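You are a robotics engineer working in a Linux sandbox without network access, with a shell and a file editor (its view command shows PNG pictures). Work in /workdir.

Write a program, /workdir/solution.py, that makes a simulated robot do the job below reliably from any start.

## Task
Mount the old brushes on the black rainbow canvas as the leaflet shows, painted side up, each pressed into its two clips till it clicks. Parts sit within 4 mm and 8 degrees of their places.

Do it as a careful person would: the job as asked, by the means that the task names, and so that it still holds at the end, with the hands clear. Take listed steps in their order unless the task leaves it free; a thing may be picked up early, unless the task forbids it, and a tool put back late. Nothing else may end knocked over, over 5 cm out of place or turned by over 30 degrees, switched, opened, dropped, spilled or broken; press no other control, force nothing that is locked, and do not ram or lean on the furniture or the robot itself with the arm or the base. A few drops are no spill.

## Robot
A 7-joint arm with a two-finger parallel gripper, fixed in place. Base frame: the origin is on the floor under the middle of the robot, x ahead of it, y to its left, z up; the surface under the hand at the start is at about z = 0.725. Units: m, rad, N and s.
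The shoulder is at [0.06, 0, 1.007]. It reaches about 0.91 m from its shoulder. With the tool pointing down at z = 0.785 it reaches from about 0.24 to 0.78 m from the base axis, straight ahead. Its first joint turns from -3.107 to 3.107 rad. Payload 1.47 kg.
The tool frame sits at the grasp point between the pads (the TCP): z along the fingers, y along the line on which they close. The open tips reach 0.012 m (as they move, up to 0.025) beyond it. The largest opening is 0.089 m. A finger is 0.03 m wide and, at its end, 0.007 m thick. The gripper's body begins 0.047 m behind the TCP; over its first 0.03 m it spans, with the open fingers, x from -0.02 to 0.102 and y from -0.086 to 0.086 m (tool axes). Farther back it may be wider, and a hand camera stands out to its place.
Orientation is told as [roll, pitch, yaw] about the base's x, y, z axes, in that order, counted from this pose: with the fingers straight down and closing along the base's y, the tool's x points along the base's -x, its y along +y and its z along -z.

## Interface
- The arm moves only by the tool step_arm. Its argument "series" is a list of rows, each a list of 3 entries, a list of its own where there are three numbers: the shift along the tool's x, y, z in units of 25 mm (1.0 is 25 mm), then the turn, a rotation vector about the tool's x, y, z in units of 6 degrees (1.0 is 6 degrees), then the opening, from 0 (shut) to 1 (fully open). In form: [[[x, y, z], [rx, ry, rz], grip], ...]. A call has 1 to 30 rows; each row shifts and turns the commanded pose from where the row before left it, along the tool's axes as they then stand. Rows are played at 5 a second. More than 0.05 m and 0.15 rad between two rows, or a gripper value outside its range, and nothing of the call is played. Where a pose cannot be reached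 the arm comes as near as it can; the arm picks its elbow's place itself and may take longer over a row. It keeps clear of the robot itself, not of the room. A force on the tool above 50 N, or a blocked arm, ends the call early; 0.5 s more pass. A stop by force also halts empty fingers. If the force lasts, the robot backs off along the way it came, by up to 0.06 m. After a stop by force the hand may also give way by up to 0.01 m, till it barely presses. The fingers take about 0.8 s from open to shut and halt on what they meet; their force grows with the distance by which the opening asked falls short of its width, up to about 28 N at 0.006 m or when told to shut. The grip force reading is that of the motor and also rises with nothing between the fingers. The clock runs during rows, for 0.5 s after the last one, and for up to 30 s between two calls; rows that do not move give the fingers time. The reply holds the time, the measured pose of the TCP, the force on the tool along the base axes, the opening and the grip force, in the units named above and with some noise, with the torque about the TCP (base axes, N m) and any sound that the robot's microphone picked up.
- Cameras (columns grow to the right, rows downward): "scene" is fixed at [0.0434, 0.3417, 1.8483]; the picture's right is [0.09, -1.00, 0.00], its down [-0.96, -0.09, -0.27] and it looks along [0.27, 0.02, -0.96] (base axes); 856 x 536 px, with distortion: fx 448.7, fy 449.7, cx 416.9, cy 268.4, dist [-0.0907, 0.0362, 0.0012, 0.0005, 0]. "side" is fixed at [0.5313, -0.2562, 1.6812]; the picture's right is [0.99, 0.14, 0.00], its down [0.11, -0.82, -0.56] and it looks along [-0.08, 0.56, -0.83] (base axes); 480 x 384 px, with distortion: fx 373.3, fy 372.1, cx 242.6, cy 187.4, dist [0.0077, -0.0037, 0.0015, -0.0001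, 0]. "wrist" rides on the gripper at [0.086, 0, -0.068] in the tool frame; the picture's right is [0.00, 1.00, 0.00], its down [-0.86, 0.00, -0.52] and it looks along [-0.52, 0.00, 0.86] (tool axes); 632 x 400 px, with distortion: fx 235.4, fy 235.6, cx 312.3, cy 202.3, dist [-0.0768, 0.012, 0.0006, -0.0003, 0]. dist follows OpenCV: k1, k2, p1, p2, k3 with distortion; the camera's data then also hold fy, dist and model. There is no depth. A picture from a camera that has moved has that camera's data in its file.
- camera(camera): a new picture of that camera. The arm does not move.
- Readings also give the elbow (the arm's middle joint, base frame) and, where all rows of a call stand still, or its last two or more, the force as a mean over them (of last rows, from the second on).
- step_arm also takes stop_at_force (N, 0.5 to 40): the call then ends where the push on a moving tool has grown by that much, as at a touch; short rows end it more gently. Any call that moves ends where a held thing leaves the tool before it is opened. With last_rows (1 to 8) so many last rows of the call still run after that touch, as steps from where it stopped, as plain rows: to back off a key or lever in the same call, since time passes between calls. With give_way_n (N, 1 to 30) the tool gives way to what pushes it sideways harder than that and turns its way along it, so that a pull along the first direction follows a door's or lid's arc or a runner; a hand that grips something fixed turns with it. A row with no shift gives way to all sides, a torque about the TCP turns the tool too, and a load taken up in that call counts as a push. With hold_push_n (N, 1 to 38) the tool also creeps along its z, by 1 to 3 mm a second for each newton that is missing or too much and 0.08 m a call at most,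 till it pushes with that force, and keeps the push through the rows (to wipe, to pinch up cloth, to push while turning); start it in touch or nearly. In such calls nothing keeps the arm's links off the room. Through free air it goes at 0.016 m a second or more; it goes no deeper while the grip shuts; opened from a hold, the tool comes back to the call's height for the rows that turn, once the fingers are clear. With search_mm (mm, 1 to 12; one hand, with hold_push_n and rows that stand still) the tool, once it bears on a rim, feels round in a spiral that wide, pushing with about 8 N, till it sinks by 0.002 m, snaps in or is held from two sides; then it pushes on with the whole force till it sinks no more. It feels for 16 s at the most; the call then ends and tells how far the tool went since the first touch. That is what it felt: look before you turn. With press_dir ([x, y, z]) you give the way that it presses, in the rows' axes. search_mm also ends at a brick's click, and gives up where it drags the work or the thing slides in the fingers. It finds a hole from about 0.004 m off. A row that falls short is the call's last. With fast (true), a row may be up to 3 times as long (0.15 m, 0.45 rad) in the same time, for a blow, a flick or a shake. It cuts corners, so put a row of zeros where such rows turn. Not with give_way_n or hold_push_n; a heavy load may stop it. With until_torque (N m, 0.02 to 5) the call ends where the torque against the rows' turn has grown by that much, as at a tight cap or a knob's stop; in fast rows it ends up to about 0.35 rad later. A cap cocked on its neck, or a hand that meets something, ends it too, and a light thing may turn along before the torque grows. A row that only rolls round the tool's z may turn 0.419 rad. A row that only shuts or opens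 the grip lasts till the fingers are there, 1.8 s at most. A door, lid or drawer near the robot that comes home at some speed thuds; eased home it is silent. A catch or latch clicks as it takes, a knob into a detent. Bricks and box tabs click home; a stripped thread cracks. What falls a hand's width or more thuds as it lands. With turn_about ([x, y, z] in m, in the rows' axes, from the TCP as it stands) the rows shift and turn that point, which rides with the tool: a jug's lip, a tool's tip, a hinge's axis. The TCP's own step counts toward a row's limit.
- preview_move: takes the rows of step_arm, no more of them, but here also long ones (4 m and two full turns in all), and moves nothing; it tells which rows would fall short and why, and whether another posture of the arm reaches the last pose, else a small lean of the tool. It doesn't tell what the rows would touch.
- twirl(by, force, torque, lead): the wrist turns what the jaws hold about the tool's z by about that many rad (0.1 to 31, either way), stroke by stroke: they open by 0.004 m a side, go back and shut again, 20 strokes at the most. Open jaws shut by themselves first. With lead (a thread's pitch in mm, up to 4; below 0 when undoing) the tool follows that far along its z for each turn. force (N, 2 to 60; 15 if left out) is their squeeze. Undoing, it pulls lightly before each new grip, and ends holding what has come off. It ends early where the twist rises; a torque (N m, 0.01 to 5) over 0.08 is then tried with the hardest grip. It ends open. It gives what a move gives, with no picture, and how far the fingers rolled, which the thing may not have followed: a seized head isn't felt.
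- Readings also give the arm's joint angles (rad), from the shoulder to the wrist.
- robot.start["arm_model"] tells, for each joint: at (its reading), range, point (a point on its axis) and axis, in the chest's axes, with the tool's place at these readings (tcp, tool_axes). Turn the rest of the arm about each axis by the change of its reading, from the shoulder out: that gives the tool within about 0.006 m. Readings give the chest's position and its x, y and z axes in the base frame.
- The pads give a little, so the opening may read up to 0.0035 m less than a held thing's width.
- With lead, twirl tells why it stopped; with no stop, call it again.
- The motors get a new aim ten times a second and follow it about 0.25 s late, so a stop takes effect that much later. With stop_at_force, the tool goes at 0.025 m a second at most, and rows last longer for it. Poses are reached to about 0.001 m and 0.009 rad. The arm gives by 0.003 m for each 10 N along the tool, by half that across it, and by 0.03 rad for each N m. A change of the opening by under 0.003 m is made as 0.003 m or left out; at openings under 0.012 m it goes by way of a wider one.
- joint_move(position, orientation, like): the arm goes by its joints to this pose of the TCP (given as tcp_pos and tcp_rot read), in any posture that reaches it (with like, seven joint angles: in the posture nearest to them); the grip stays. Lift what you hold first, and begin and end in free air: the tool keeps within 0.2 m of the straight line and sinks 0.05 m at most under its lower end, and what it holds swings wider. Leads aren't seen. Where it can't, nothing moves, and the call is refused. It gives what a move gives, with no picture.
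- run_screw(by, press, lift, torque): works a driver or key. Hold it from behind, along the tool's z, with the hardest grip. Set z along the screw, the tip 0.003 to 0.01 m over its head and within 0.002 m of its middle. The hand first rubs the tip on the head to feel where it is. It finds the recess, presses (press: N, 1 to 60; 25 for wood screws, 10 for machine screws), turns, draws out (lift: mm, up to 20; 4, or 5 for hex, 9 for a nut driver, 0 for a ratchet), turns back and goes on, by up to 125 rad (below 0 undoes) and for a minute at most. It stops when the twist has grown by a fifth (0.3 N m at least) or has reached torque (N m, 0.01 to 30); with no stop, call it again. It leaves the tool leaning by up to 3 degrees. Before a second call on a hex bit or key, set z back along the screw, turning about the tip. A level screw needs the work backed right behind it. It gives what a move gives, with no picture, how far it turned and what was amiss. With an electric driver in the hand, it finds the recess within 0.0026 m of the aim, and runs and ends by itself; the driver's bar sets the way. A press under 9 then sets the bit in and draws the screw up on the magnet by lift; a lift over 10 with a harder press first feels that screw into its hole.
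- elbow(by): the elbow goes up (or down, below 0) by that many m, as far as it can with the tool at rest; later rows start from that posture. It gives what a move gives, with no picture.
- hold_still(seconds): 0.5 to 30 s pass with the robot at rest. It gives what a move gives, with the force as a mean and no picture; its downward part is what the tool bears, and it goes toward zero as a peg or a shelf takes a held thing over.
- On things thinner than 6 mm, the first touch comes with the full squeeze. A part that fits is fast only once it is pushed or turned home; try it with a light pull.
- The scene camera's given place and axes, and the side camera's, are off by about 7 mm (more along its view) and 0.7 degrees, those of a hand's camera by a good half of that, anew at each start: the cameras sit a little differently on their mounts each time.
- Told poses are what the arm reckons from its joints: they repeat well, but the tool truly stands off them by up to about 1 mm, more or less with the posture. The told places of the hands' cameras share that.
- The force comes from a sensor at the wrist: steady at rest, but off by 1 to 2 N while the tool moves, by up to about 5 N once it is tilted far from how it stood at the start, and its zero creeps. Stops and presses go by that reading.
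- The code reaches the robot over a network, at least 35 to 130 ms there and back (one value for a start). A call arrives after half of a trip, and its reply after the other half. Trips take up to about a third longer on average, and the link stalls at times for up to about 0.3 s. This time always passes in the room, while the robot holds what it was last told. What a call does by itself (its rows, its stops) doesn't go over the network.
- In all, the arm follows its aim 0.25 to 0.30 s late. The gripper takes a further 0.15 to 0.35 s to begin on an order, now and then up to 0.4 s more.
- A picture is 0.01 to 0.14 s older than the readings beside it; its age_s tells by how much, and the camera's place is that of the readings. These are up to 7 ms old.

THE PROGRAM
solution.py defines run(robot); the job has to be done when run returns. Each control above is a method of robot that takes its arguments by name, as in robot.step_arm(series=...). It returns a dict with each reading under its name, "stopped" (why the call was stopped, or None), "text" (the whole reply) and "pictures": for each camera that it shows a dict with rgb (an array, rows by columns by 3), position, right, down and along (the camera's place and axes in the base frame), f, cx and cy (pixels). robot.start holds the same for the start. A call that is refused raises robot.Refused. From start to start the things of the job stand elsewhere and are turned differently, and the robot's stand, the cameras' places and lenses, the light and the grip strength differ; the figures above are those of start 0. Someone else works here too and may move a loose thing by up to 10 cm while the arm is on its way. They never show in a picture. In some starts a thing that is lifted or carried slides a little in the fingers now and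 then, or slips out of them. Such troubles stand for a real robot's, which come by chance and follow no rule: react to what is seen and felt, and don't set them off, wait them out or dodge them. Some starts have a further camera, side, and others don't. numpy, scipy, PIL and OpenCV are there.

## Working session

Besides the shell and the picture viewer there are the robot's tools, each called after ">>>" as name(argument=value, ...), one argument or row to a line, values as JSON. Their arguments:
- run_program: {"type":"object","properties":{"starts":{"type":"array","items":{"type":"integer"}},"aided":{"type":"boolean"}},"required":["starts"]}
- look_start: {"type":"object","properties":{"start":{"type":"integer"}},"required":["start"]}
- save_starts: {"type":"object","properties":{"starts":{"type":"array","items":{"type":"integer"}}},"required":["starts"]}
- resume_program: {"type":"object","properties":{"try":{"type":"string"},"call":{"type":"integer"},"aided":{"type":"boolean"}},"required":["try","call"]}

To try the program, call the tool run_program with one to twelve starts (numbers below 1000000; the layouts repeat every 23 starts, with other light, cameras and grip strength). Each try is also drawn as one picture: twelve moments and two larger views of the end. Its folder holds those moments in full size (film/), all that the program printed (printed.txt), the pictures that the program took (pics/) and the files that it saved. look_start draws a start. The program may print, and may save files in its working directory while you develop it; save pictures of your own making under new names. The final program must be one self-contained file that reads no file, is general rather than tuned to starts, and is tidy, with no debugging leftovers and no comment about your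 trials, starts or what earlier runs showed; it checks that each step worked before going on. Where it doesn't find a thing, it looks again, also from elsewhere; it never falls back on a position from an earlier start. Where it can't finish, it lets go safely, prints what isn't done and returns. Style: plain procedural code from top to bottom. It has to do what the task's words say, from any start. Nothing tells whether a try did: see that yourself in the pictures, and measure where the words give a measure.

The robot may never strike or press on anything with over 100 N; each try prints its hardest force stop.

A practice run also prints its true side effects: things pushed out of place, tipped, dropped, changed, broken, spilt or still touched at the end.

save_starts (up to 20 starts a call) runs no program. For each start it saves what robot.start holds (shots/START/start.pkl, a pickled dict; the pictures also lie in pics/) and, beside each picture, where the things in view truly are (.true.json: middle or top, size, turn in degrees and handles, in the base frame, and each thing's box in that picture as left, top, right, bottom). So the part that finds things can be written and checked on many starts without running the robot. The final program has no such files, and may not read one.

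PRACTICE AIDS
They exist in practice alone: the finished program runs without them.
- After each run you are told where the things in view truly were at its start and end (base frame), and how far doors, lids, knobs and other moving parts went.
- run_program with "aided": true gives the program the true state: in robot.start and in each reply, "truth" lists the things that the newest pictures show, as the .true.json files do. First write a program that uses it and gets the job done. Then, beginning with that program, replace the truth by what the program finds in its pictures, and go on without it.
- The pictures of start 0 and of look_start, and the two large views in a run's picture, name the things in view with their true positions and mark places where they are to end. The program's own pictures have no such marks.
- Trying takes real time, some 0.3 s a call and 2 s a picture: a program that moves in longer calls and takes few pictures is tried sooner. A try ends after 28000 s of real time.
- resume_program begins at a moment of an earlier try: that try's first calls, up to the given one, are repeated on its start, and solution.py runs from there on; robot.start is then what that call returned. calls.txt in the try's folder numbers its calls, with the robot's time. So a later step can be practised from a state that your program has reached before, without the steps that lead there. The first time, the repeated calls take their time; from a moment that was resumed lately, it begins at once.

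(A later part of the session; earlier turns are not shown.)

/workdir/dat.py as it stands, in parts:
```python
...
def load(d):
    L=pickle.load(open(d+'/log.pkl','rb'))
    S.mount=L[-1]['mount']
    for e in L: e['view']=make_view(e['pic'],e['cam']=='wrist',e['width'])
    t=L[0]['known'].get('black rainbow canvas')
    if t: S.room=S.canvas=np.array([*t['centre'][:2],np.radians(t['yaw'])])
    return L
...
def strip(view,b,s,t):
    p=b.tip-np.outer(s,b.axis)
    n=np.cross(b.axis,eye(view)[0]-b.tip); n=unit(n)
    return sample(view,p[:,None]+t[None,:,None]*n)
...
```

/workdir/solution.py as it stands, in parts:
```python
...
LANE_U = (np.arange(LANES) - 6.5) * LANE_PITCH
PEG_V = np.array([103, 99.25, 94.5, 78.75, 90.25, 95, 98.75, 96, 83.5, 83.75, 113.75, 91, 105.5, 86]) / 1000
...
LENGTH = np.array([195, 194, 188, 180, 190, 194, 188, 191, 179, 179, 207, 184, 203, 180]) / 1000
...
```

>>> run_program(
  starts=[161,162,163,164,166,167,168,169,171,172,173,177],
)

```text
start 161: the program ran to its end; ended at 755 s after 518 calls; force stops 0; side effects: none; picture: runs/043_start161/film.png
truly, at the start (base frame, m): black rainbow canvas middle [0.394, 0.379, 0.744], turned -42.0 degrees; flat green brush middle [0.113, 0.56, 0.749], turned 50.0 degrees; pointed green brush middle [0.127, 0.689, 0.742], turned 27.0 degrees; flat yellow brush middle [0.086, 0.522, 0.749], turned 50.0 degrees; pointed yellow brush middle [0.599, 0.095, 0.749], turned -155.0 degrees; pointed orange brush middle [0.768, 0.168, 0.749], turned -155.0 degrees; flat orange brush middle [0.23, 0.701, 0.749], turned 50.0 degrees; flat red brush middle [0.166, 0.344, 0.731], turned -135.0 degrees; pointed red brush middle [0.147, 0.591, 0.749], turned 50.0 degrees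; flat pink brush middle [0.726, 0.15, 0.749], turned -155.0 degrees; pointed pink brush middle [0.491, 0.023, 0.731], turned 35.0 degrees; pointed purple brush middle [0.772, 0.288, 0.731], turned 31.0 degrees; flat purple brush middle [0.643, 0.109, 0.749], turned -155.0 degrees; pointed blue brush middle [0.259, 0.737, 0.749], turned 50.0 degrees; flat blue brush middle [0.559, 0.072, 0.749], turned -155.0 degrees; brush rest middle [0.646, 0.103, 0.735], turned -65.0 degrees
truly, at the end (base frame, m): black rainbow canvas middle [0.412, 0.371, 0.744], turned -42.0 degrees; flat green brush middle [0.281, 0.488, 0.757], turned -42.0 degrees; pointed green brush middle [0.299, 0.467, 0.757], turned -42.0 degrees; flat yellow brush middle [0.318, 0.448, 0.757], turned -42.0 degrees; pointed yellow brush middle [0.33, 0.422, 0.757], turned -42.0 degrees; pointed orange brush middle [0.355, 0.408, 0.757], turned -42.0 degrees; flat orange brush middle [0.377, 0.393, 0.757], turned -42.0 degrees; flat red brush middle [0.401, 0.379, 0.757], turned -42.0 degrees; pointed red brush middle [0.419, 0.358, 0.757], turned -42.0 degrees; flat pink brush middle [0.434, 0.335, 0.757], turned -42.0 degrees; pointed pink brush middle [0.454, 0.317, 0.757], turned -42.0 degrees; pointed purple brush middle [0.485, 0.311, 0.757], turned -42.0 degrees; flat purple brush middle [0.498, 0.285, 0.757], turned -42.0 degrees; pointed blue brush middle [0.521, 0.271, 0.757], turned -42.0 degrees; flat blue brush middle [0.536, 0.246, 0.757], turned -42.0 degrees

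start 162: the program ran to its end; ended at 616 s after 435 calls; force stops 0; side effects: none; picture: runs/043_start162/film.png
truly, at the start (base frame, m): black rainbow canvas middle [0.439, -0.074, 0.744], turned -91.0 degrees; flat green brush middle [0.255, 0.123, 0.731], turned -4.0 degrees; pointed green brush middle [0.446, 0.278, 0.749], turned 3.0 degrees; flat yellow brush middle [0.308, 0.272, 0.749], turned 3.0 degrees; pointed yellow brush middle [0.401, -0.431, 0.749], turned -173.0 degrees; pointed orange brush middle [0.657, -0.441, 0.74], turned -130.0 degrees; flat orange brush middle [0.538, 0.287, 0.749], turned 3.0 degrees; flat red brush middle [0.597, 0.312, 0.749], turned 18.0 degrees; pointed red brush middle [0.4, 0.274, 0.749], turned 3.0 degrees; flat pink brush middle [0.538, -0.418, 0.749], turned -173.0 degrees; pointed pink brush middle [0.309, -0.442, 0.749], turned -173.0 degrees; pointed purple brush middle [0.276, -0.41, 0.731], turned -175.0 degrees; flat purple brush middle [0.447, -0.432, 0.749], turned -173.0 degrees; pointed blue brush middle [0.67, 0.262, 0.731], turned 173.0 degrees; flat blue brush middle [0.355, -0.441, 0.749], turned -173.0 degrees; brush picture leaflet middle [0.693, -0.093, 0.858], turned -90.0 degrees
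truly, at the end (base frame, m): black rainbow canvas middle [0.446, -0.074, 0.744], turned -90.0 degrees; flat green brush middle [0.447, 0.101, 0.757], turned -91.0 degrees; pointed green brush middle [0.443, 0.074, 0.757], turned -90.0 degrees; flat yellow brush middle [0.442, 0.047, 0.757], turned -90.0 degrees; pointed yellow brush middle [0.43, 0.02, 0.757], turned -91.0 degrees; pointed orange brush middle [0.436, -0.007, 0.757], turned -90.0 degrees; flat orange brush middle [0.439, -0.034, 0.757], turned -90.0 degrees; flat red brush middle [0.445, -0.061, 0.757], turned -90.0 degrees; pointed red brush middle [0.441, -0.088, 0.757], turned -90.0 degrees; flat pink brush middle [0.434, -0.115, 0.757], turned -90.0 degrees; pointed pink brush middle [0.434, -0.142, 0.757], turned -91.0 degrees; pointed purple brush middle [0.449, -0.169, 0.757], turned -90.0 degrees; flat purple brush middle [0.438, -0.196, 0.757], turned -91.0 degrees; pointed blue brush middle [0.443, -0.223, 0.757], turned -90.0 degrees; flat blue brush middle [0.435, -0.25, 0.757], turned -90.0 degrees; brush picture leaflet middle [0.693, -0.093, 0.858], turned -90.0 degrees

start 163: the program ran to its end; ended at 697 s after 480 calls; force stops 0; side effects: none; picture: runs/043_start163/film.png
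truly, at the start (base frame, m): black rainbow canvas middle [0.445, -0.113, 0.744], turned -86.0 degrees; flat green brush middle [0.331, 0.23, 0.749], turned 3.0 degrees; pointed green brush middle [0.42, 0.24, 0.749], turned 3.0 degrees; flat yellow brush middle [0.285, 0.224, 0.749], turned 3.0 degrees; pointed yellow brush middle [0.469, -0.481, 0.749], turned -172.0 degrees; pointed orange brush middle [0.652, -0.462, 0.749], turned -172.0 degrees; flat orange brush middle [0.638, 0.273, 0.731], turned -168.0 degrees; flat red brush middle [0.26, 0.002, 0.731], turned 172.0 degrees; pointed red brush middle [0.502, 0.261, 0.749], turned 2.0 degrees; flat pink brush middle [0.607, -0.466, 0.749], turned -172.0 degrees; pointed pink brush middle [0.252, -0.362, 0.731], turned -174.0 degrees; pointed purple brush middle [0.689, -0.48, 0.731], turned 13.0 degrees; flat purple brush middle [0.516, -0.481, 0.749], turned -172.0 degrees; pointed blue brush middle [0.561, 0.242, 0.749], turned 3.0 degrees; flat blue brush middle [0.424, -0.49, 0.749], turned -172.0 degrees; brush rest middle [0.516, -0.487, 0.735], turned -82.0 degrees
truly, at the end (base frame, m): black rainbow canvas middle [0.448, -0.112, 0.744], turned -85.0 degrees; flat green brush middle [0.435, 0.063, 0.757], turned -85.0 degrees; pointed green brush middle [0.433, 0.036, 0.757], turned -85.0 degrees; flat yellow brush middle [0.434, 0.009, 0.757], turned -86.0 degrees; pointed yellow brush middle [0.424, -0.019, 0.757], turned -85.0 degrees; pointed orange brush middle [0.433, -0.045, 0.757], turned -85.0 degrees; flat orange brush middle [0.438, -0.072, 0.757], turned -85.0 degrees; flat red brush middle [0.447, -0.098, 0.757], turned -86.0 degrees; pointed red brush middle [0.445, -0.126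, 0.757], turned -85.0 degrees; flat pink brush middle [0.44, -0.153, 0.757], turned -85.0 degrees; pointed pink brush middle [0.443, -0.18, 0.757], turned -86.0 degrees; pointed purple brush middle [0.46, -0.206, 0.757], turned -85.0 degrees; flat purple brush middle [0.451, -0.234, 0.757], turned -86.0 degrees; pointed blue brush middle [0.459, -0.26, 0.757], turned -85.0 degrees; flat blue brush middle [0.453, -0.288, 0.757], turned -86.0 degrees; brush picture leaflet middle [0.711, -0.083, 0.858], turned -92.0 degrees

start 164: the program ran to its end; ended at 583 s after 427 calls; force stops 0; side effects: none; picture: runs/043_start164/film.png
truly, at the start (base frame, m): black rainbow canvas middle [0.318, 0.376, 0.744], turned -45.0 degrees; flat green brush middle [-0.01, 0.572, 0.749], turned 34.0 degrees; pointed green brush middle [0.101, 0.64, 0.749], turned 34.0 degrees; flat yellow brush middle [0.118, 0.336, 0.731], turned -127.0 degrees; pointed yellow brush middle [0.541, 0.089, 0.75], turned 48.0 degrees; pointed orange brush middle [0.679, 0.199, 0.749], turned -135.0 degrees; flat orange brush middle [0.143, 0.673, 0.749], turned 34.0 degrees; flat red brush middle [0.203, 0.738, 0.731], turned -143.0 degrees; pointed red brush middle [0.031, 0.592, 0.749], turned 34.0 degrees; flat pink brush middle [0.645, 0.168, 0.749], turned -135.0 degrees; pointed pink brush middle [0.52, 0.034, 0.75], turned 52.0 degrees; pointed purple brush middle [0.619, 0.128, 0.749], turned -135.0 degrees; flat purple brush middle [0.581, 0.101, 0.749], turned -135.0 degrees; pointed blue brush middle [0.181, 0.699, 0.749], turned 34.0 degrees; flat blue brush middle [0.397, 0.044, 0.731], turned 42.0 degrees; brush rest middle [0.066, 0.623, 0.735],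 turned -56.0 degrees
truly, at the end (base frame, m): black rainbow canvas middle [0.319, 0.373, 0.744], turned -45.0 degrees; flat green brush middle [0.195, 0.498, 0.757], turned -45.0 degrees; pointed green brush middle [0.212, 0.476, 0.757], turned -45.0 degrees; flat yellow brush middle [0.23, 0.456, 0.757], turned -45.0 degrees; pointed yellow brush middle [0.241, 0.429, 0.757], turned -45.0 degrees; pointed orange brush middle [0.264, 0.414, 0.757], turned -45.0 degrees; flat orange brush middle [0.285, 0.397, 0.757], turned -45.0 degrees; flat red brush middle [0.309, 0.383, 0.757], turned -45.0 degrees; pointed red brush middle [0.325, 0.36, 0.757], turned -45.0 degrees; flat pink brush middle [0.339, 0.337, 0.757], turned -45.0 degrees; pointed pink brush middle [0.358, 0.318, 0.757], turned -45.0 degrees; pointed purple brush middle [0.388, 0.309, 0.757], turned -45.0 degrees; flat purple brush middle [0.4, 0.282, 0.757], turned -45.0 degrees; pointed blue brush middle [0.422, 0.267, 0.757], turned -45.0 degrees; flat blue brush middle [0.436, 0.242, 0.757], turned -45.0 degrees; brush picture leaflet middle [0.542, 0.521, 0.858], turned -47.0 degrees

start 166: the program ran to its end; ended at 572 s after 409 calls; force stops 0; side effects: none; picture: runs/043_start166/film.png
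truly, at the start (base frame, m): black rainbow canvas middle [0.491, 0.041, 0.744], turned -91.0 degrees; flat green brush middle [0.379, 0.424, 0.749], turned -4.0 degrees; pointed green brush middle [0.47, 0.412, 0.749], turned -4.0 degrees; flat yellow brush middle [0.333, 0.424, 0.749], turned -4.0 degrees; pointed yellow brush middle [0.435, -0.317, 0.749], turned -173.0 degrees; pointed orange brush middle [0.618, -0.298, 0.749], turned -173.0 degrees; flat orange brush middle [0.715, 0.381, 0.731], turned 6.0 degrees; flat red brush middle [0.518, 0.429, 0.749], turned -12.0 degrees; pointed red brush middle [0.424, 0.414, 0.749], turned -4.0 degrees; flat pink brush middle [0.691, -0.335, 0.731], turned -163.0 degrees; pointed pink brush middle [0.344, -0.328, 0.749], turned -173.0 degrees; pointed purple brush middle [0.547, -0.311, 0.749], turned 24.0 degrees; flat purple brush middle [0.481, -0.317, 0.749], turned -173.0 degrees; pointed blue brush middle [0.608, 0.406, 0.749], turned -4.0 degrees; flat blue brush middle [0.311, -0.395, 0.731], turned -167.0 degrees; brush rest middle [0.482, -0.323, 0.735], turned -83.0 degrees
truly, at the end (base frame, m): black rainbow canvas middle [0.488, 0.042, 0.744], turned -91.0 degrees; flat green brush middle [0.49, 0.217, 0.757], turned -91.0 degrees; pointed green brush middle [0.486, 0.19, 0.757], turned -91.0 degrees; flat yellow brush middle [0.485, 0.163, 0.757], turned -91.0 degrees; pointed yellow brush middle [0.473, 0.136, 0.757], turned -91.0 degrees; pointed orange brush middle [0.479, 0.109, 0.757], turned -91.0 degrees; flat orange brush middle [0.482, 0.082, 0.757], turned -91.0 degrees; flat red brush middle [0.488, 0.055, 0.757], turned -90.0 degrees; pointed red brush middle [0.483, 0.028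, 0.757], turned -91.0 degrees; flat pink brush middle [0.477, 0.001, 0.757], turned -91.0 degrees; pointed pink brush middle [0.477, -0.026, 0.757], turned -91.0 degrees; pointed purple brush middle [0.492, -0.053, 0.757], turned -91.0 degrees; flat purple brush middle [0.481, -0.08, 0.757], turned -91.0 degrees; pointed blue brush middle [0.485, -0.107, 0.757], turned -90.0 degrees; flat blue brush middle [0.477, -0.134, 0.757], turned -91.0 degrees; brush picture leaflet middle [0.763, 0.0, 0.858], turned -88.0 degrees

start 167: the program ran to its end; ended at 592 s after 423 calls; force stops 0; side effects: none; picture: runs/043_start167/film.png
truly, at the start (base frame, m): black rainbow canvas middle [0.435, -0.115, 0.744], turned -90.0 degrees; flat green brush middle [0.341, 0.297, 0.749], turned -14.0 degrees; pointed green brush middle [0.429, 0.271, 0.749], turned -14.0 degrees; flat yellow brush middle [0.287, 0.394, 0.74], turned 4.0 degrees; pointed yellow brush middle [0.273, -0.3, 0.731], turned -2.0 degrees; pointed orange brush middle [0.629, -0.469, 0.731], turned -169.0 degrees; flat orange brush middle [0.52, 0.253, 0.749], turned -14.0 degrees; flat red brush middle [0.474, 0.261, 0.749], turned -14.0 degrees; pointed red brush middle [0.384, 0.28, 0.749], turned -14.0 degrees; flat pink brush middle [0.528, -0.456, 0.749], turned 179.0 degrees; pointed pink brush middle [0.286, -0.513, 0.744], turned -16.0 degrees; pointed purple brush middle [0.482, -0.465, 0.749], turned 179.0 degrees; flat purple brush middle [0.436, -0.457, 0.749], turned 179.0 degrees; pointed blue brush middle [0.647, 0.288, 0.731], turned 40.0 degrees; flat blue brush middle [0.344, -0.452, 0.749], turned 179.0 degrees; brush rest middle [0.436, -0.462, 0.735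], turned -91.0 degrees
truly, at the end (base frame, m): black rainbow canvas middle [0.434, -0.123, 0.744], turned -89.0 degrees; flat green brush middle [0.433, 0.052, 0.757], turned -89.0 degrees; pointed green brush middle [0.429, 0.025, 0.757], turned -89.0 degrees; flat yellow brush middle [0.428, -0.002, 0.757], turned -89.0 degrees; pointed yellow brush middle [0.417, -0.029, 0.757], turned -89.0 degrees; pointed orange brush middle [0.424, -0.056, 0.757], turned -90.0 degrees; flat orange brush middle [0.427, -0.083, 0.757], turned -89.0 degrees; flat red brush middle [0.433, -0.11, 0.757], turned -89.0 degrees; pointed red brush middle [0.43, -0.137, 0.757], turned -90.0 degrees; flat pink brush middle [0.423, -0.164, 0.757], turned -90.0 degrees; pointed pink brush middle [0.424, -0.191, 0.757], turned -90.0 degrees; pointed purple brush middle [0.439, -0.218, 0.757], turned -89.0 degrees; flat purple brush middle [0.429, -0.245, 0.757], turned -90.0 degrees; pointed blue brush middle [0.434, -0.272, 0.757], turned -89.0 degrees; flat blue brush middle [0.426, -0.299, 0.757], turned -90.0 degrees; brush picture leaflet middle [0.713, -0.1, 0.858], turned -92.0 degrees

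start 168: the program ran to its end; ended at 573 s after 412 calls; force stops 0; side effects: none; picture: runs/043_start168/film.png
truly, at the start (base frame, m): black rainbow canvas middle [0.423, 0.035, 0.744], turned -97.0 degrees; flat green brush middle [0.261, 0.39, 0.731], turned 2.0 degrees; pointed green brush middle [0.44, 0.365, 0.749], turned 0.0 degrees; flat yellow brush middle [0.302, 0.366, 0.749], turned 0.0 degrees; pointed yellow brush middle [0.387, -0.291, 0.749], turned 175.0 degrees; pointed orange brush middle [0.561, -0.351, 0.748], turned -176.0 degrees; flat orange brush middle [0.641, 0.406, 0.731], turned -171.0 degrees; flat red brush middle [0.485, 0.433, 0.743], turned -172.0 degrees; pointed red brush middle [0.36, 0.461, 0.74], turned 168.0 degrees; flat pink brush middle [0.621, -0.323, 0.731], turned 180.0 degrees; pointed pink brush middle [0.283, -0.314, 0.748], turned 14.0 degrees; pointed purple brush middle [0.478, -0.312, 0.749], turned 175.0 degrees; flat purple brush middle [0.433, -0.301, 0.749], turned 175.0 degrees; pointed blue brush middle [0.578, 0.369, 0.749], turned 0.0 degrees; flat blue brush middle [0.341, -0.291, 0.749], turned 175.0 degrees; brush rest middle [0.432, -0.307, 0.735], turned -95.0 degrees
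truly, at the end (base frame, m): black rainbow canvas middle [0.422, 0.035, 0.744], turned -96.0 degrees; flat green brush middle [0.44, 0.209, 0.757], turned -96.0 degrees; pointed green brush middle [0.434, 0.183, 0.757], turned -96.0 degrees; flat yellow brush middle [0.43, 0.156, 0.757], turned -96.0 degrees; pointed yellow brush middle [0.415, 0.13, 0.757], turned -96.0 degrees; pointed orange brush middle [0.419, 0.103, 0.757], turned -96.0 degrees; flat orange brush middle [0.419, 0.075, 0.757], turned -96.0 degrees; flat red brush middle [0.422, 0.048, 0.757], turned -96.0 degrees; pointed red brush middle [0.415, 0.021, 0.757], turned -96.0 degrees; flat pink brush middle [0.406, -0.005, 0.757], turned -96.0 degrees; pointed pink brush middle [0.404, -0.031, 0.757], turned -96.0 degrees; pointed purple brush middle [0.416, -0.06, 0.757], turned -96.0 degrees; flat purple brush middle [0.402, -0.086, 0.757], turned -96.0 degrees; pointed blue brush middle [0.405, -0.113, 0.757], turned -96.0 degrees; flat blue brush middle [0.394, -0.139, 0.757], turned -96.0 degrees; brush picture leaflet middle [0.708, 0.015, 0.858], turned -87.0 degrees

start 169: the program ran to its end; ended at 649 s after 437 calls; force stops 0; side effects: none; picture: runs/043_start169/film.png
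truly, at the start (base frame, m): black rainbow canvas middle [0.397, 0.232, 0.744], turned -45.0 degrees; flat green brush middle [0.26, 0.687, 0.731], turned -137.0 degrees; pointed green brush middle [0.185, 0.492, 0.749], turned 52.0 degrees; flat yellow brush middle [0.099, 0.384, 0.749], turned 52.0 degrees; pointed yellow brush middle [0.644, -0.02, 0.749], turned -138.0 degrees; pointed orange brush middle [0.822, 0.172, 0.731], turned -133.0 degrees; flat orange brush middle [0.239, 0.567, 0.749], turned 52.0 degrees; flat red brush middle [0.213, 0.529, 0.749], turned 52.0 degrees; pointed red brush middle [0.158, 0.455, 0.749], turned 52.0 degrees; flat pink brush middle [0.748, 0.07, 0.749], turned -138.0 degrees; pointed pink brush middle [0.581, -0.147, 0.731], turned -113.0 degrees; pointed purple brush middle [0.79, 0.156, 0.731], turned -132.0 degrees; flat purple brush middle [0.682, 0.006, 0.749], turned -138.0 degrees; pointed blue brush middle [0.267, 0.603, 0.749], turned 52.0 degrees; flat blue brush middle [0.612, -0.054, 0.749], turned -138.0 degrees; brush rest middle [0.181, 0.495, 0.735], turned -38.0 degrees
truly, at the end (base frame, m): black rainbow canvas middle [0.396, 0.228, 0.744], turned -45.0 degrees; flat green brush middle [0.271, 0.351, 0.757], turned -45.0 degrees; pointed green brush middle [0.288, 0.33, 0.757], turned -45.0 degrees; flat yellow brush middle [0.306, 0.31, 0.757], turned -45.0 degrees; pointed yellow brush middle [0.317, 0.282, 0.757], turned -45.0 degrees; pointed orange brush middle [0.341, 0.268, 0.757], turned -45.0 degrees; flat orange brush middle [0.362, 0.251, 0.757], turned -45.0 degrees; flat red brush middle [0.386, 0.237, 0.757], turned -45.0 degrees; pointed red brush middle [0.402, 0.215, 0.757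], turned -44.0 degrees; flat pink brush middle [0.417, 0.191, 0.757], turned -45.0 degrees; pointed pink brush middle [0.436, 0.173, 0.757], turned -45.0 degrees; pointed purple brush middle [0.466, 0.165, 0.757], turned -44.0 degrees; flat purple brush middle [0.478, 0.138, 0.757], turned -44.0 degrees; pointed blue brush middle [0.501, 0.123, 0.757], turned -44.0 degrees; flat blue brush middle [0.514, 0.098, 0.757], turned -45.0 degrees; brush picture leaflet middle [0.588, 0.437, 0.858], turned -49.0 degrees

start 171: the program ran to its end; ended at 609 s after 413 calls; force stops 0; side effects: none; picture: runs/043_start171/film.png
truly, at the start (base frame, m): black rainbow canvas middle [0.39, 0.297, 0.744], turned -42.0 degrees; flat green brush middle [0.08, 0.467, 0.749], turned 65.0 degrees; pointed green brush middle [0.123, 0.548, 0.749], turned 65.0 degrees; flat yellow brush middle [0.063, 0.423, 0.749], turned 65.0 degrees; pointed yellow brush middle [0.786, 0.083, 0.74], turned 45.0 degrees; pointed orange brush middle [0.801, 0.204, 0.731], turned 67.0 degrees; flat orange brush middle [0.159, 0.633, 0.749], turned 65.0 degrees; flat red brush middle [0.142, 0.59, 0.749], turned 65.0 degrees; pointed red brush middle [0.105, 0.505, 0.749], turned 65.0 degrees; flat pink brush middle [0.691, 0.124, 0.749], turned -134.0 degrees; pointed pink brush middle [0.529, -0.04, 0.749], turned -134.0 degrees; pointed purple brush middle [0.667, 0.083, 0.749], turned -134.0 degrees; flat purple brush middle [0.423, 0.007, 0.731], turned -139.0 degrees; pointed blue brush middle [0.288, 0.654, 0.731], turned -133.0 degrees; flat blue brush middle [0.564, -0.01, 0.749], turned -134.0 degrees; brush picture leaflet middle [0.589, 0.498, 0.858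], turned -45.0 degrees
truly, at the end (base frame, m): black rainbow canvas middle [0.398, 0.304, 0.744], turned -41.0 degrees; flat green brush middle [0.265, 0.418, 0.757], turned -41.0 degrees; pointed green brush middle [0.283, 0.398, 0.757], turned -41.0 degrees; flat yellow brush middle [0.303, 0.38, 0.757], turned -41.0 degrees; pointed yellow brush middle [0.316, 0.353, 0.757], turned -41.0 degrees; pointed orange brush middle [0.34, 0.34, 0.757], turned -41.0 degrees; flat orange brush middle [0.363, 0.325, 0.757], turned -41.0 degrees; flat red brush middle [0.387, 0.312, 0.757], turned -41.0 degrees; pointed red brush middle [0.405, 0.291, 0.757], turned -41.0 degrees; flat pink brush middle [0.421, 0.268, 0.757], turned -41.0 degrees; pointed pink brush middle [0.442, 0.251, 0.757], turned -41.0 degrees; pointed purple brush middle [0.472, 0.245, 0.757], turned -41.0 degrees; flat purple brush middle [0.486, 0.219, 0.757], turned -41.0 degrees; pointed blue brush middle [0.509, 0.205, 0.757], turned -41.0 degrees; flat blue brush middle [0.524, 0.182, 0.757], turned -41.0 degrees; brush picture leaflet middle [0.589, 0.498, 0.858], turned -45.0 degrees

start 172: the program ran to its end; ended at 649 s after 445 calls; force stops 0; side effects: none; picture: runs/043_start172/film.png
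truly, at the start (base frame, m): black rainbow canvas middle [0.379, 0.373, 0.744], turned -44.0 degrees; flat green brush middle [-0.011, 0.59, 0.74], turned 50.0 degrees; pointed green brush middle [0.152, 0.632, 0.749], turned 47.0 degrees; flat yellow brush middle [0.061, 0.44, 0.731], turned 43.0 degrees; pointed yellow brush middle [0.574, 0.12, 0.749], turned -140.0 degrees; pointed orange brush middle [0.718, 0.235, 0.749], turned -140.0 degrees; flat orange brush middle [0.212, 0.702, 0.749], turned 47.0 degrees; flat red brush middle [0.183, 0.666, 0.749], turned 47.0 degrees; pointed red brush middle [0.1, 0.585, 0.749], turned -141.0 degrees; flat pink brush middle [0.791, 0.27, 0.731], turned -157.0 degrees; pointed pink brush middle [0.555, -0.019, 0.741], turned -150.0 degrees; pointed purple brush middle [0.653, 0.169, 0.749], turned -140.0 degrees; flat purple brush middle [0.613, 0.145, 0.749], turned -140.0 degrees; pointed blue brush middle [0.243, 0.736, 0.749], turned 47.0 degrees; flat blue brush middle [0.541, 0.088, 0.749], turned -140.0 degrees; brush rest middle [0.617, 0.14, 0.735], turned -50.0 degrees
truly, at the end (base frame, m): black rainbow canvas middle [0.385, 0.377, 0.744], turned -43.0 degrees; flat green brush middle [0.257, 0.497, 0.757], turned -43.0 degrees; pointed green brush middle [0.274, 0.476, 0.757], turned -43.0 degrees; flat yellow brush middle [0.293, 0.456, 0.757], turned -43.0 degrees; pointed yellow brush middle [0.305, 0.429, 0.757], turned -43.0 degrees; pointed orange brush middle [0.329, 0.416, 0.757], turned -43.0 degrees; flat orange brush middle [0.351, 0.399, 0.757], turned -43.0 degrees; flat red brush middle [0.375, 0.386, 0.757], turned -43.0 degrees; pointed red brush middle [0.392, 0.364, 0.757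], turned -43.0 degrees; flat pink brush middle [0.407, 0.341, 0.757], turned -43.0 degrees; pointed pink brush middle [0.427, 0.323, 0.757], turned -43.0 degrees; pointed purple brush middle [0.457, 0.316, 0.757], turned -43.0 degrees; flat purple brush middle [0.47, 0.289, 0.757], turned -43.0 degrees; pointed blue brush middle [0.493, 0.275, 0.757], turned -43.0 degrees; flat blue brush middle [0.507, 0.25, 0.757], turned -43.0 degrees; brush picture leaflet middle [0.561, 0.574, 0.858], turned -44.0 degrees

start 173: the program ran to its end; ended at 600 s after 427 calls; force stops 0; side effects: none; picture: runs/043_start173/film.png
truly, at the start (base frame, m): black rainbow canvas middle [0.432, 0.263, 0.744], turned -47.0 degrees; flat green brush middle [0.111, 0.514, 0.749], turned 34.0 degrees; pointed green brush middle [0.189, 0.562, 0.749], turned 34.0 degrees; flat yellow brush middle [0.075, 0.485, 0.749], turned 34.0 degrees; pointed yellow brush middle [0.636, 0.007, 0.749], turned -139.0 degrees; pointed orange brush middle [0.835, 0.139, 0.74], turned 88.0 degrees; flat orange brush middle [0.263, 0.617, 0.749], turned 34.0 degrees; flat red brush middle [0.217, 0.592, 0.749], turned -152.0 degrees; pointed red brush middle [0.152, 0.535, 0.749], turned 34.0 degrees; flat pink brush middle [0.742, 0.096, 0.749], turned -139.0 degrees; pointed pink brush middle [0.567, -0.053, 0.749], turned -139.0 degrees; pointed purple brush middle [0.714, 0.058, 0.749], turned -139.0 degrees; flat purple brush middle [0.675, 0.033, 0.749], turned -139.0 degrees; pointed blue brush middle [0.337, 0.665, 0.731], turned 48.0 degrees; flat blue brush middle [0.503, -0.067, 0.731], turned 42.0 degrees; brush rest middle [0.187, 0.566, 0.735], turned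 -56.0 degrees
truly, at the end (base frame, m): black rainbow canvas middle [0.437, 0.269, 0.744], turned -46.0 degrees; flat green brush middle [0.316, 0.396, 0.757], turned -46.0 degrees; pointed green brush middle [0.332, 0.374, 0.757], turned -46.0 degrees; flat yellow brush middle [0.35, 0.353, 0.757], turned -47.0 degrees; pointed yellow brush middle [0.36, 0.326, 0.757], turned -46.0 degrees; pointed orange brush middle [0.383, 0.31, 0.757], turned -47.0 degrees; flat orange brush middle [0.404, 0.293, 0.757], turned -46.0 degrees; flat red brush middle [0.427, 0.278, 0.757], turned -46.0 degrees; pointed red brush middle [0.443, 0.256, 0.757], turned -46.0 degrees; flat pink brush middle [0.457, 0.232, 0.757], turned -46.0 degrees; pointed pink brush middle [0.475, 0.212, 0.757], turned -46.0 degrees; pointed purple brush middle [0.505, 0.203, 0.757], turned -46.0 degrees; flat purple brush middle [0.516, 0.176, 0.757], turned -46.0 degrees; pointed blue brush middle [0.538, 0.16, 0.757], turned -46.0 degrees; flat blue brush middle [0.551, 0.135, 0.757], turned -46.0 degrees; brush picture leaflet middle [0.626, 0.445, 0.858], turned -49.0 degrees

start 177: the program ran to its end; ended at 673 s after 459 calls; force stops 0; side effects: none; picture: runs/043_start177/film.png
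truly, at the start (base frame, m): black rainbow canvas middle [0.43, 0.249, 0.744], turned -44.0 degrees; flat green brush middle [0.15, 0.473, 0.749], turned 54.0 degrees; pointed green brush middle [0.208, 0.544, 0.749], turned 54.0 degrees; flat yellow brush middle [0.126, 0.433, 0.749], turned 54.0 degrees; pointed yellow brush middle [0.504, -0.081, 0.731], turned 51.0 degrees; pointed orange brush middle [0.835, 0.176, 0.731], turned -136.0 degrees; flat orange brush middle [0.26, 0.621, 0.749], turned 54.0 degrees; flat red brush middle [0.235, 0.582, 0.749], turned 54.0 degrees; pointed red brush middle [0.183, 0.506, 0.749], turned 54.0 degrees; flat pink brush middle [0.721, 0.083, 0.749], turned -133.0 degrees; pointed pink brush middle [0.563, -0.083, 0.749], turned -133.0 degrees; pointed purple brush middle [0.827, 0.122, 0.731], turned 46.0 degrees; flat purple brush middle [0.661, 0.014, 0.749], turned -133.0 degrees; pointed blue brush middle [0.334, 0.708, 0.735], turned -123.0 degrees; flat blue brush middle [0.659, -0.088, 0.743], turned -141.0 degrees; brush picture leaflet middle [0.602, 0.453, 0.858], turned -49.0 degrees
truly, at the end (base frame, m): black rainbow canvas middle [0.443, 0.244, 0.744], turned -45.0 degrees; flat green brush middle [0.319, 0.368, 0.757], turned -45.0 degrees; pointed green brush middle [0.336, 0.347, 0.757], turned -45.0 degrees; flat yellow brush middle [0.354, 0.327, 0.757], turned -45.0 degrees; pointed yellow brush middle [0.365, 0.299, 0.757], turned -45.0 degrees; pointed orange brush middle [0.388, 0.285, 0.757], turned -45.0 degrees; flat orange brush middle [0.41, 0.268, 0.757], turned -45.0 degrees; flat red brush middle [0.433, 0.253, 0.757], turned -45.0 degrees; pointed red brush middle [0.449, 0.231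, 0.757], turned -45.0 degrees; flat pink brush middle [0.464, 0.208, 0.757], turned -45.0 degrees; pointed pink brush middle [0.483, 0.189, 0.757], turned -45.0 degrees; pointed purple brush middle [0.513, 0.18, 0.757], turned -45.0 degrees; flat purple brush middle [0.524, 0.154, 0.757], turned -45.0 degrees; pointed blue brush middle [0.547, 0.138, 0.757], turned -45.0 degrees; flat blue brush middle [0.561, 0.113, 0.757], turned -45.0 degrees; brush picture leaflet middle [0.602, 0.453, 0.858], turned -49.0 degrees
```

```bash
cd /workdir && cat ends.py; for d in runs/043_start*; do echo "== $d"; cat $d/printed.txt | cut -c1-200; done; python ends.py runs/043_start16[1-7]; cp /tmp/ends.png /tmp/ends_a.png; python ends.py runs/043_start16[89] runs/043_start17*; cp /tmp/ends.png /tmp/ends_b.png; cmp solution.py solution_043.py && echo same
```

```text
import sys,glob,cv2,numpy as np,json
tiles=[]
for d in sys.argv[1:]:
    f=sorted(glob.glob(d+'/pics/*wrist*.png')+glob.glob(d+'/pics/*wrist*.jpg'))[-1]
    im=cv2.imread(f)[25:245,166:466]
    im=cv2.resize(im,None,fx=1.55,fy=1.55,interpolation=cv2.INTER_CUBIC)
    cv2.putText(im,d.split('start')[-1],(4,18),0,0.6,(0,0,255),2);tiles.append(im)
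while len(tiles)%3: tiles.append(0*tiles[0])
cv2.imwrite('/tmp/ends.png',np.vstack([np.hstack(tiles[i:i+3]) for i in range(0,len(tiles),3)]))
== runs/043_start161
== runs/043_start162
== runs/043_start163
== runs/043_start164
== runs/043_start166
== runs/043_start167
== runs/043_start168
== runs/043_start169
== runs/043_start171
== runs/043_start172
== runs/043_start173
== runs/043_start177
same
```

View /tmp/ends_a.png

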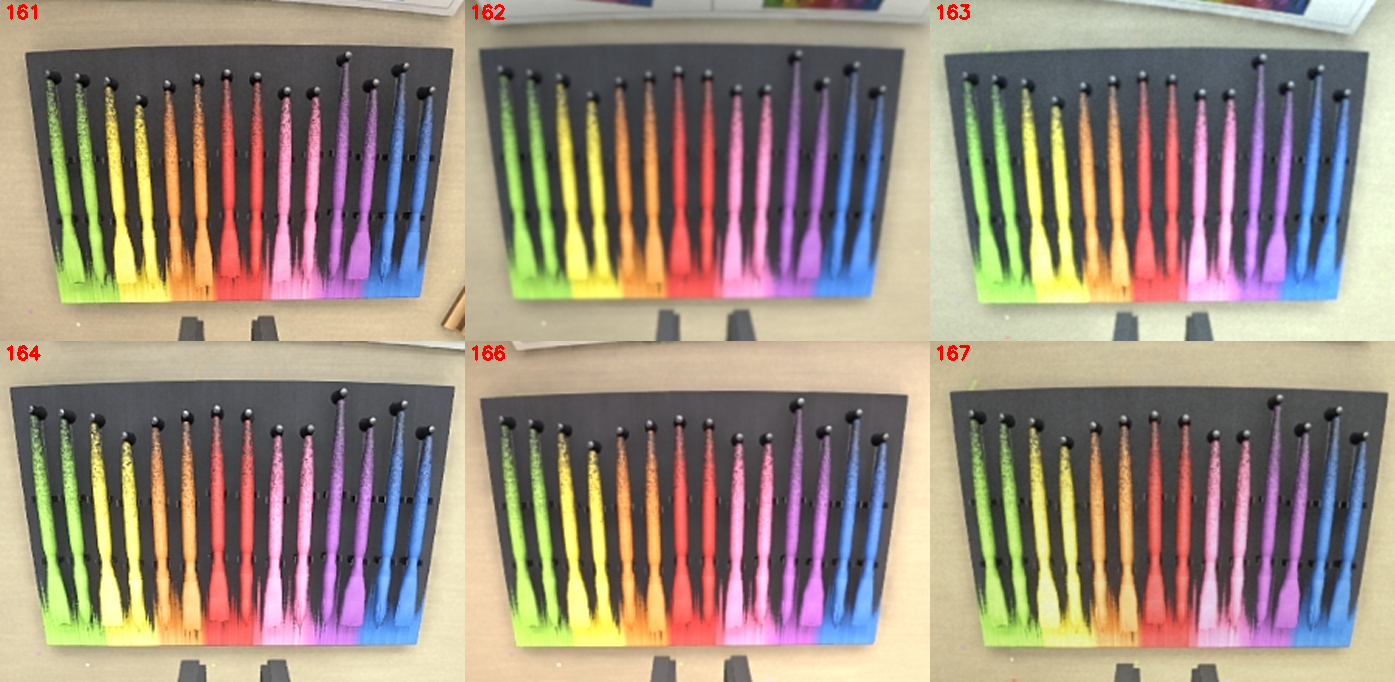

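View /tmp/ends_b.png

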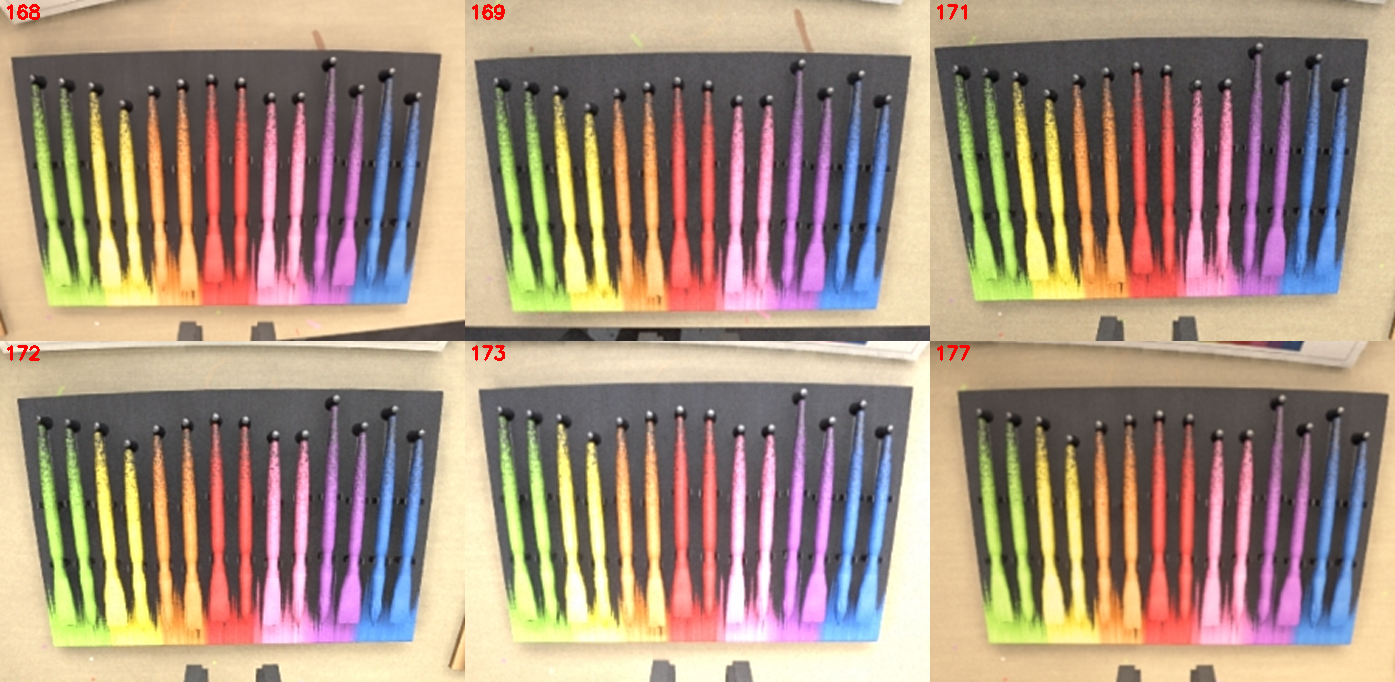

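```bash
cd /workdir && ls runs/043_start161 runs/043_start161/film; cat fin.py | head -30; cat picl.py; for d in runs/043_start*; do echo $d $(ls $d/pics/*wrist*.png $d/pics/*wrist*.jpg 2>/dev/null | wc -l); done
```

```text
runs/043_start161:
calls.txt
film
film.png
pics
printed.txt
solution.py

runs/043_start161/film:
00_0s.png
01_27s.png
02_80s.png
03_105s.png
04_132s.png
05_188s.png
06_240s.png
07_333s.png
08_417s.png
09_516s.png
10_704s.png
11_755s.png
import sys,pickle,numpy as np
from solution import *
for d in sys.argv[1:]:
    L=pickle.load(open(d+'/log.pkl','rb'));K=L[-1]['known'];t=K['black rainbow canvas'];c=np.array([*t['centre'][:2],np.radians(t['yaw'])])
    for i,n in enumerate(NAMES):
        b=K[n];print(i,((in_canvas(np.array(b['centre']),c)-[LANE_U[i],PEG_V[i]-0.0053-LENGTH[i]/2,SEAT_HEIGHT])*1000).round(1),b['tilt'],b['foot_top_z'],end=' | ')
    print()
import sys,glob,json,numpy as np,cv2
d=sys.argv[1]
calls=[l.split() for l in open(d+'/calls.txt') if l.strip().endswith('camera')]
fs=sorted(glob.glob(d+'/pics/*.png'),key=lambda f:int(f.split('/')[-1].split('_')[0]))
fs=fs[len(fs)-len(calls):]
if len(sys.argv)==4:
    for c,f in zip(calls,fs):
        p=json.load(open(f[:-3]+'json'))['position']
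        if float(sys.argv[2])<=float(c[1])<=float(sys.argv[3]) and p[2]<0.96: print(c[0]+'@'+c[1][:-2],'(%.2f %.2f %.2f)'%tuple(p),end=' | ')
else:
    want=sys.argv[2].split(',');T=[]
    for c,f in zip(calls,fs):
        if c[0] in want:
            im=cv2.resize(cv2.imread(f),None,fx=0.72,fy=0.72,interpolation=cv2.INTER_AREA);cv2.putText(im,c[0]+' '+c[1]+'s',(4,18),0,0.6,(0,0,255),2);T.append(im)
    while len(T)%3:T.append(0*T[0])
    cv2.imwrite('/tmp/m1.png',np.vstack([np.hstack(T[i:i+3]) for i in range(0,len(T),3)]))
runs/043_start161 104
runs/043_start162 96
runs/043_start163 106
runs/043_start164 97
runs/043_start166 94
runs/043_start167 96
runs/043_start168 94
runs/043_start169 96
runs/043_start171 94
runs/043_start172 104
runs/043_start173 94
runs/043_start177 105
```

```bash
cd /workdir && cat > meas.py <<'E'
import numpy as np
from solution import LANE_U,PEG_V,LENGTH
R={161:"412 371 -42 281 488 299 467 318 448 330 422 355 408 377 393 401 379 419 358 434 335 454 317 485 311 498 285 521 271 536 246",
162:"446 -74 -90 447 101 443 74 442 47 430 20 436 -7 439 -34 445 -61 441 -88 434 -115 434 -142 449 -169 438 -196 443 -223 435 -250",
163:"448 -112 -85 435 63 433 36 434 9 424 -19 433 -45 438 -72 447 -98 445 -126 440 -153 443 -180 460 -206 451 -234 459 -260 453 -288",
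164:"319 373 -45 195 498 212 476 230 456 241 429 264 414 285 397 309 383 325 360 339 337 358 318 388 309 400 282 422 267 436 242",
166:"488 42 -91 490 217 486 190 485 163 473 136 479 109 482 82 488 55 483 28 477 1 477 -26 492 -53 481 -80 485 -107 477 -134",
167:"434 -123 -89 433 52 429 25 428 -2 417 -29 424 -56 427 -83 433 -110 430 -137 423 -164 424 -191 439 -218 429 -245 434 -272 426 -299",
168:"422 35 -96 440 209 434 183 430 156 415 130 419 103 419 75 422 48 415 21 406 -5 404 -31 416 -60 402 -86 405 -113 394 -139",
169:"396 228 -45 271 351 288 330 306 310 317 282 341 268 362 251 386 237 402 215 417 191 436 173 466 165 478 138 501 123 514 98",
171:"398 304 -41 265 418 283 398 303 380 316 353 340 340 363 325 387 312 405 291 421 268 442 251 472 245 486 219 509 205 524 182",
172:"385 377 -43 257 497 274 476 293 456 305 429 329 416 351 399 375 386 392 364 407 341 427 323 457 316 470 289 493 275 507 250",
173:"437 269 -46 316 396 332 374 350 353 360 326 383 310 404 293 427 278 443 256 457 232 475 212 505 203 516 176 538 160 551 135",
177:"443 244 -45 319 368 336 347 354 327 365 299 388 285 410 268 433 253 449 231 464 208 483 189 513 180 524 154 547 138 561 113"}
want=np.column_stack([LANE_U,PEG_V-0.0053-LENGTH/2])*1000
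for s,t in R.items():
    n=np.array(t.split(),float);a=np.radians(n[2]);p=n[3:].reshape(14,2)-n[:2]
    e=p@np.array([[np.cos(a),-np.sin(a)],[np.sin(a),np.cos(a)]])-want
    print(s,'worst %.1f mm'%np.linalg.norm(e,axis=1).max())
E
python meas.py; for s in 161 163 172 177; do echo "== $s"; python - runs/043_start$s <<'E'
import sys,glob,json
d=sys.argv[1]
calls=[l.split() for l in open(d+'/calls.txt') if l.strip().endswith('camera')]
fs=sorted(glob.glob(d+'/pics/*.png'),key=lambda f:int(f.split('/')[-1].split('_')[0]));fs=fs[len(fs)-len(calls):]
print(' '.join('%s@%s:%.2f'%(c[0],c[1][:-2],json.load(open(f[:-3]+'json'))['position'][2]) for c,f in zip(calls,fs) if json.load(open(f[:-3]+'json'))['position'][2]>1.03))
E
done
```

```text
161 worst 1.3 mm
162 worst 2.0 mm
163 worst 2.1 mm
164 worst 1.5 mm
166 worst 1.6 mm
167 worst 1.9 mm
168 worst 1.3 mm
169 worst 1.6 mm
171 worst 1.5 mm
172 worst 0.7 mm
173 worst 1.9 mm
177 worst 1.0 mm
== 161
4@9:1.18 6@13:1.11 10@20:1.05 12@22:1.06 14@27:1.06 16@29:1.05 516@751:1.11
== 163
5@10:1.18 7@14:1.11 11@21:1.05 13@23:1.06 15@27:1.06 17@29:1.05 300@439:1.11 304@445:1.05 306@447:1.06 308@452:1.06 310@454:1.05 479@695:1.11
== 172
5@13:1.18 7@17:1.11 11@23:1.05 13@25:1.06 15@30:1.06 17@32:1.05 29@68:1.11 33@74:1.05 35@76:1.06 37@80:1.06 39@82:1.05 443@646:1.11
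== 177
5@10:1.18 7@13:1.11 11@20:1.05 13@22:1.06 15@27:1.06 17@29:1.05 364@528:1.11 368@534:1.05 370@537:1.06 372@541:1.06 374@543:1.05 457@670:1.11
```

```bash
cd /workdir && for a in "163 400 440" "172 38 70" "177 490 530" "161 480 750"; do set -- $a; echo "== $1"; python picl.py runs/043_start$1 $2 $3; echo; done
```

```text
== 163
274@403 (0.62 -0.56 0.84) | 277@409 (0.54 -0.15 0.91) | 284@417 (0.52 -0.02 0.88) | 286@420 (0.54 -0.27 0.88) | 294@431 (0.36 -0.43 0.90) | 296@433 (0.26 -0.45 0.87) | 298@435 (0.37 -0.42 0.92) | 
== 172
23@60 (-0.14 0.57 0.91) | 25@62 (-0.09 0.65 0.89) | 27@64 (0.03 0.61 0.92) | 
== 177
340@494 (0.60 0.23 0.91) | 347@503 (0.50 0.31 0.88) | 349@506 (0.68 0.14 0.88) | 360@519 (0.63 -0.21 0.91) | 362@525 (0.42 0.64 0.91) | 
== 161
319@480 (0.61 0.30 0.88) | 343@508 (0.42 0.47 0.88) | 345@511 (0.61 0.30 0.88) | 356@528 (0.42 0.47 0.88) | 358@531 (0.61 0.30 0.88) | 366@542 (0.65 0.30 0.90) | 368@544 (0.70 0.35 0.87) | 373@551 (0.72 0.35 0.82) | 376@556 (0.53 0.38 0.91) | 383@565 (0.46 0.48 0.88) | 385@568 (0.65 0.30 0.88) | 394@580 (0.59 -0.01 0.92) | 396@582 (0.69 0.02 0.89) | 400@588 (0.69 0.02 0.84) | 403@594 (0.56 0.36 0.91) | 410@603 (0.47 0.44 0.88) | 412@606 (0.65 0.27 0.88) | 424@620 (0.14 0.71 0.92) | 426@622 (0.18 0.78 0.90) | 430@629 (0.20 0.77 0.85) | 433@635 (0.58 0.35 0.91) | 440@644 (0.50 0.43 0.88) | 442@647 (0.68 0.26 0.88) | 472@694 (0.50 0.43 0.88) | 474@697 (0.69 0.27 0.88) | 485@711 (0.50 -0.05 0.92) | 487@713 (0.60 -0.01 0.89) | 491@719 (0.60 -0.01 0.84) | 494@725 (0.61 0.32 0.91) | 501@734 (0.51 0.40 0.88) | 503@737 (0.70 0.23 0.88) | 
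```

```bash
cd /workdir && python picl.py runs/043_start163 15,294,296,298,304,306 && cp /tmp/m1.png /tmp/a.png; python picl.py runs/043_start172 11,23,25,27,33,35 && cp /tmp/m1.png /tmp/b.png; python picl.py runs/043_start177 15,360,362,372,374,368 && cp /tmp/m1.png /tmp/c.png; python - <<'E'
import cv2,numpy as np
cv2.imwrite('/tmp/abc.png',np.vstack([cv2.imread('/tmp/%s.png'%k) for k in 'abc']))
E
```

```text
(no output)
```

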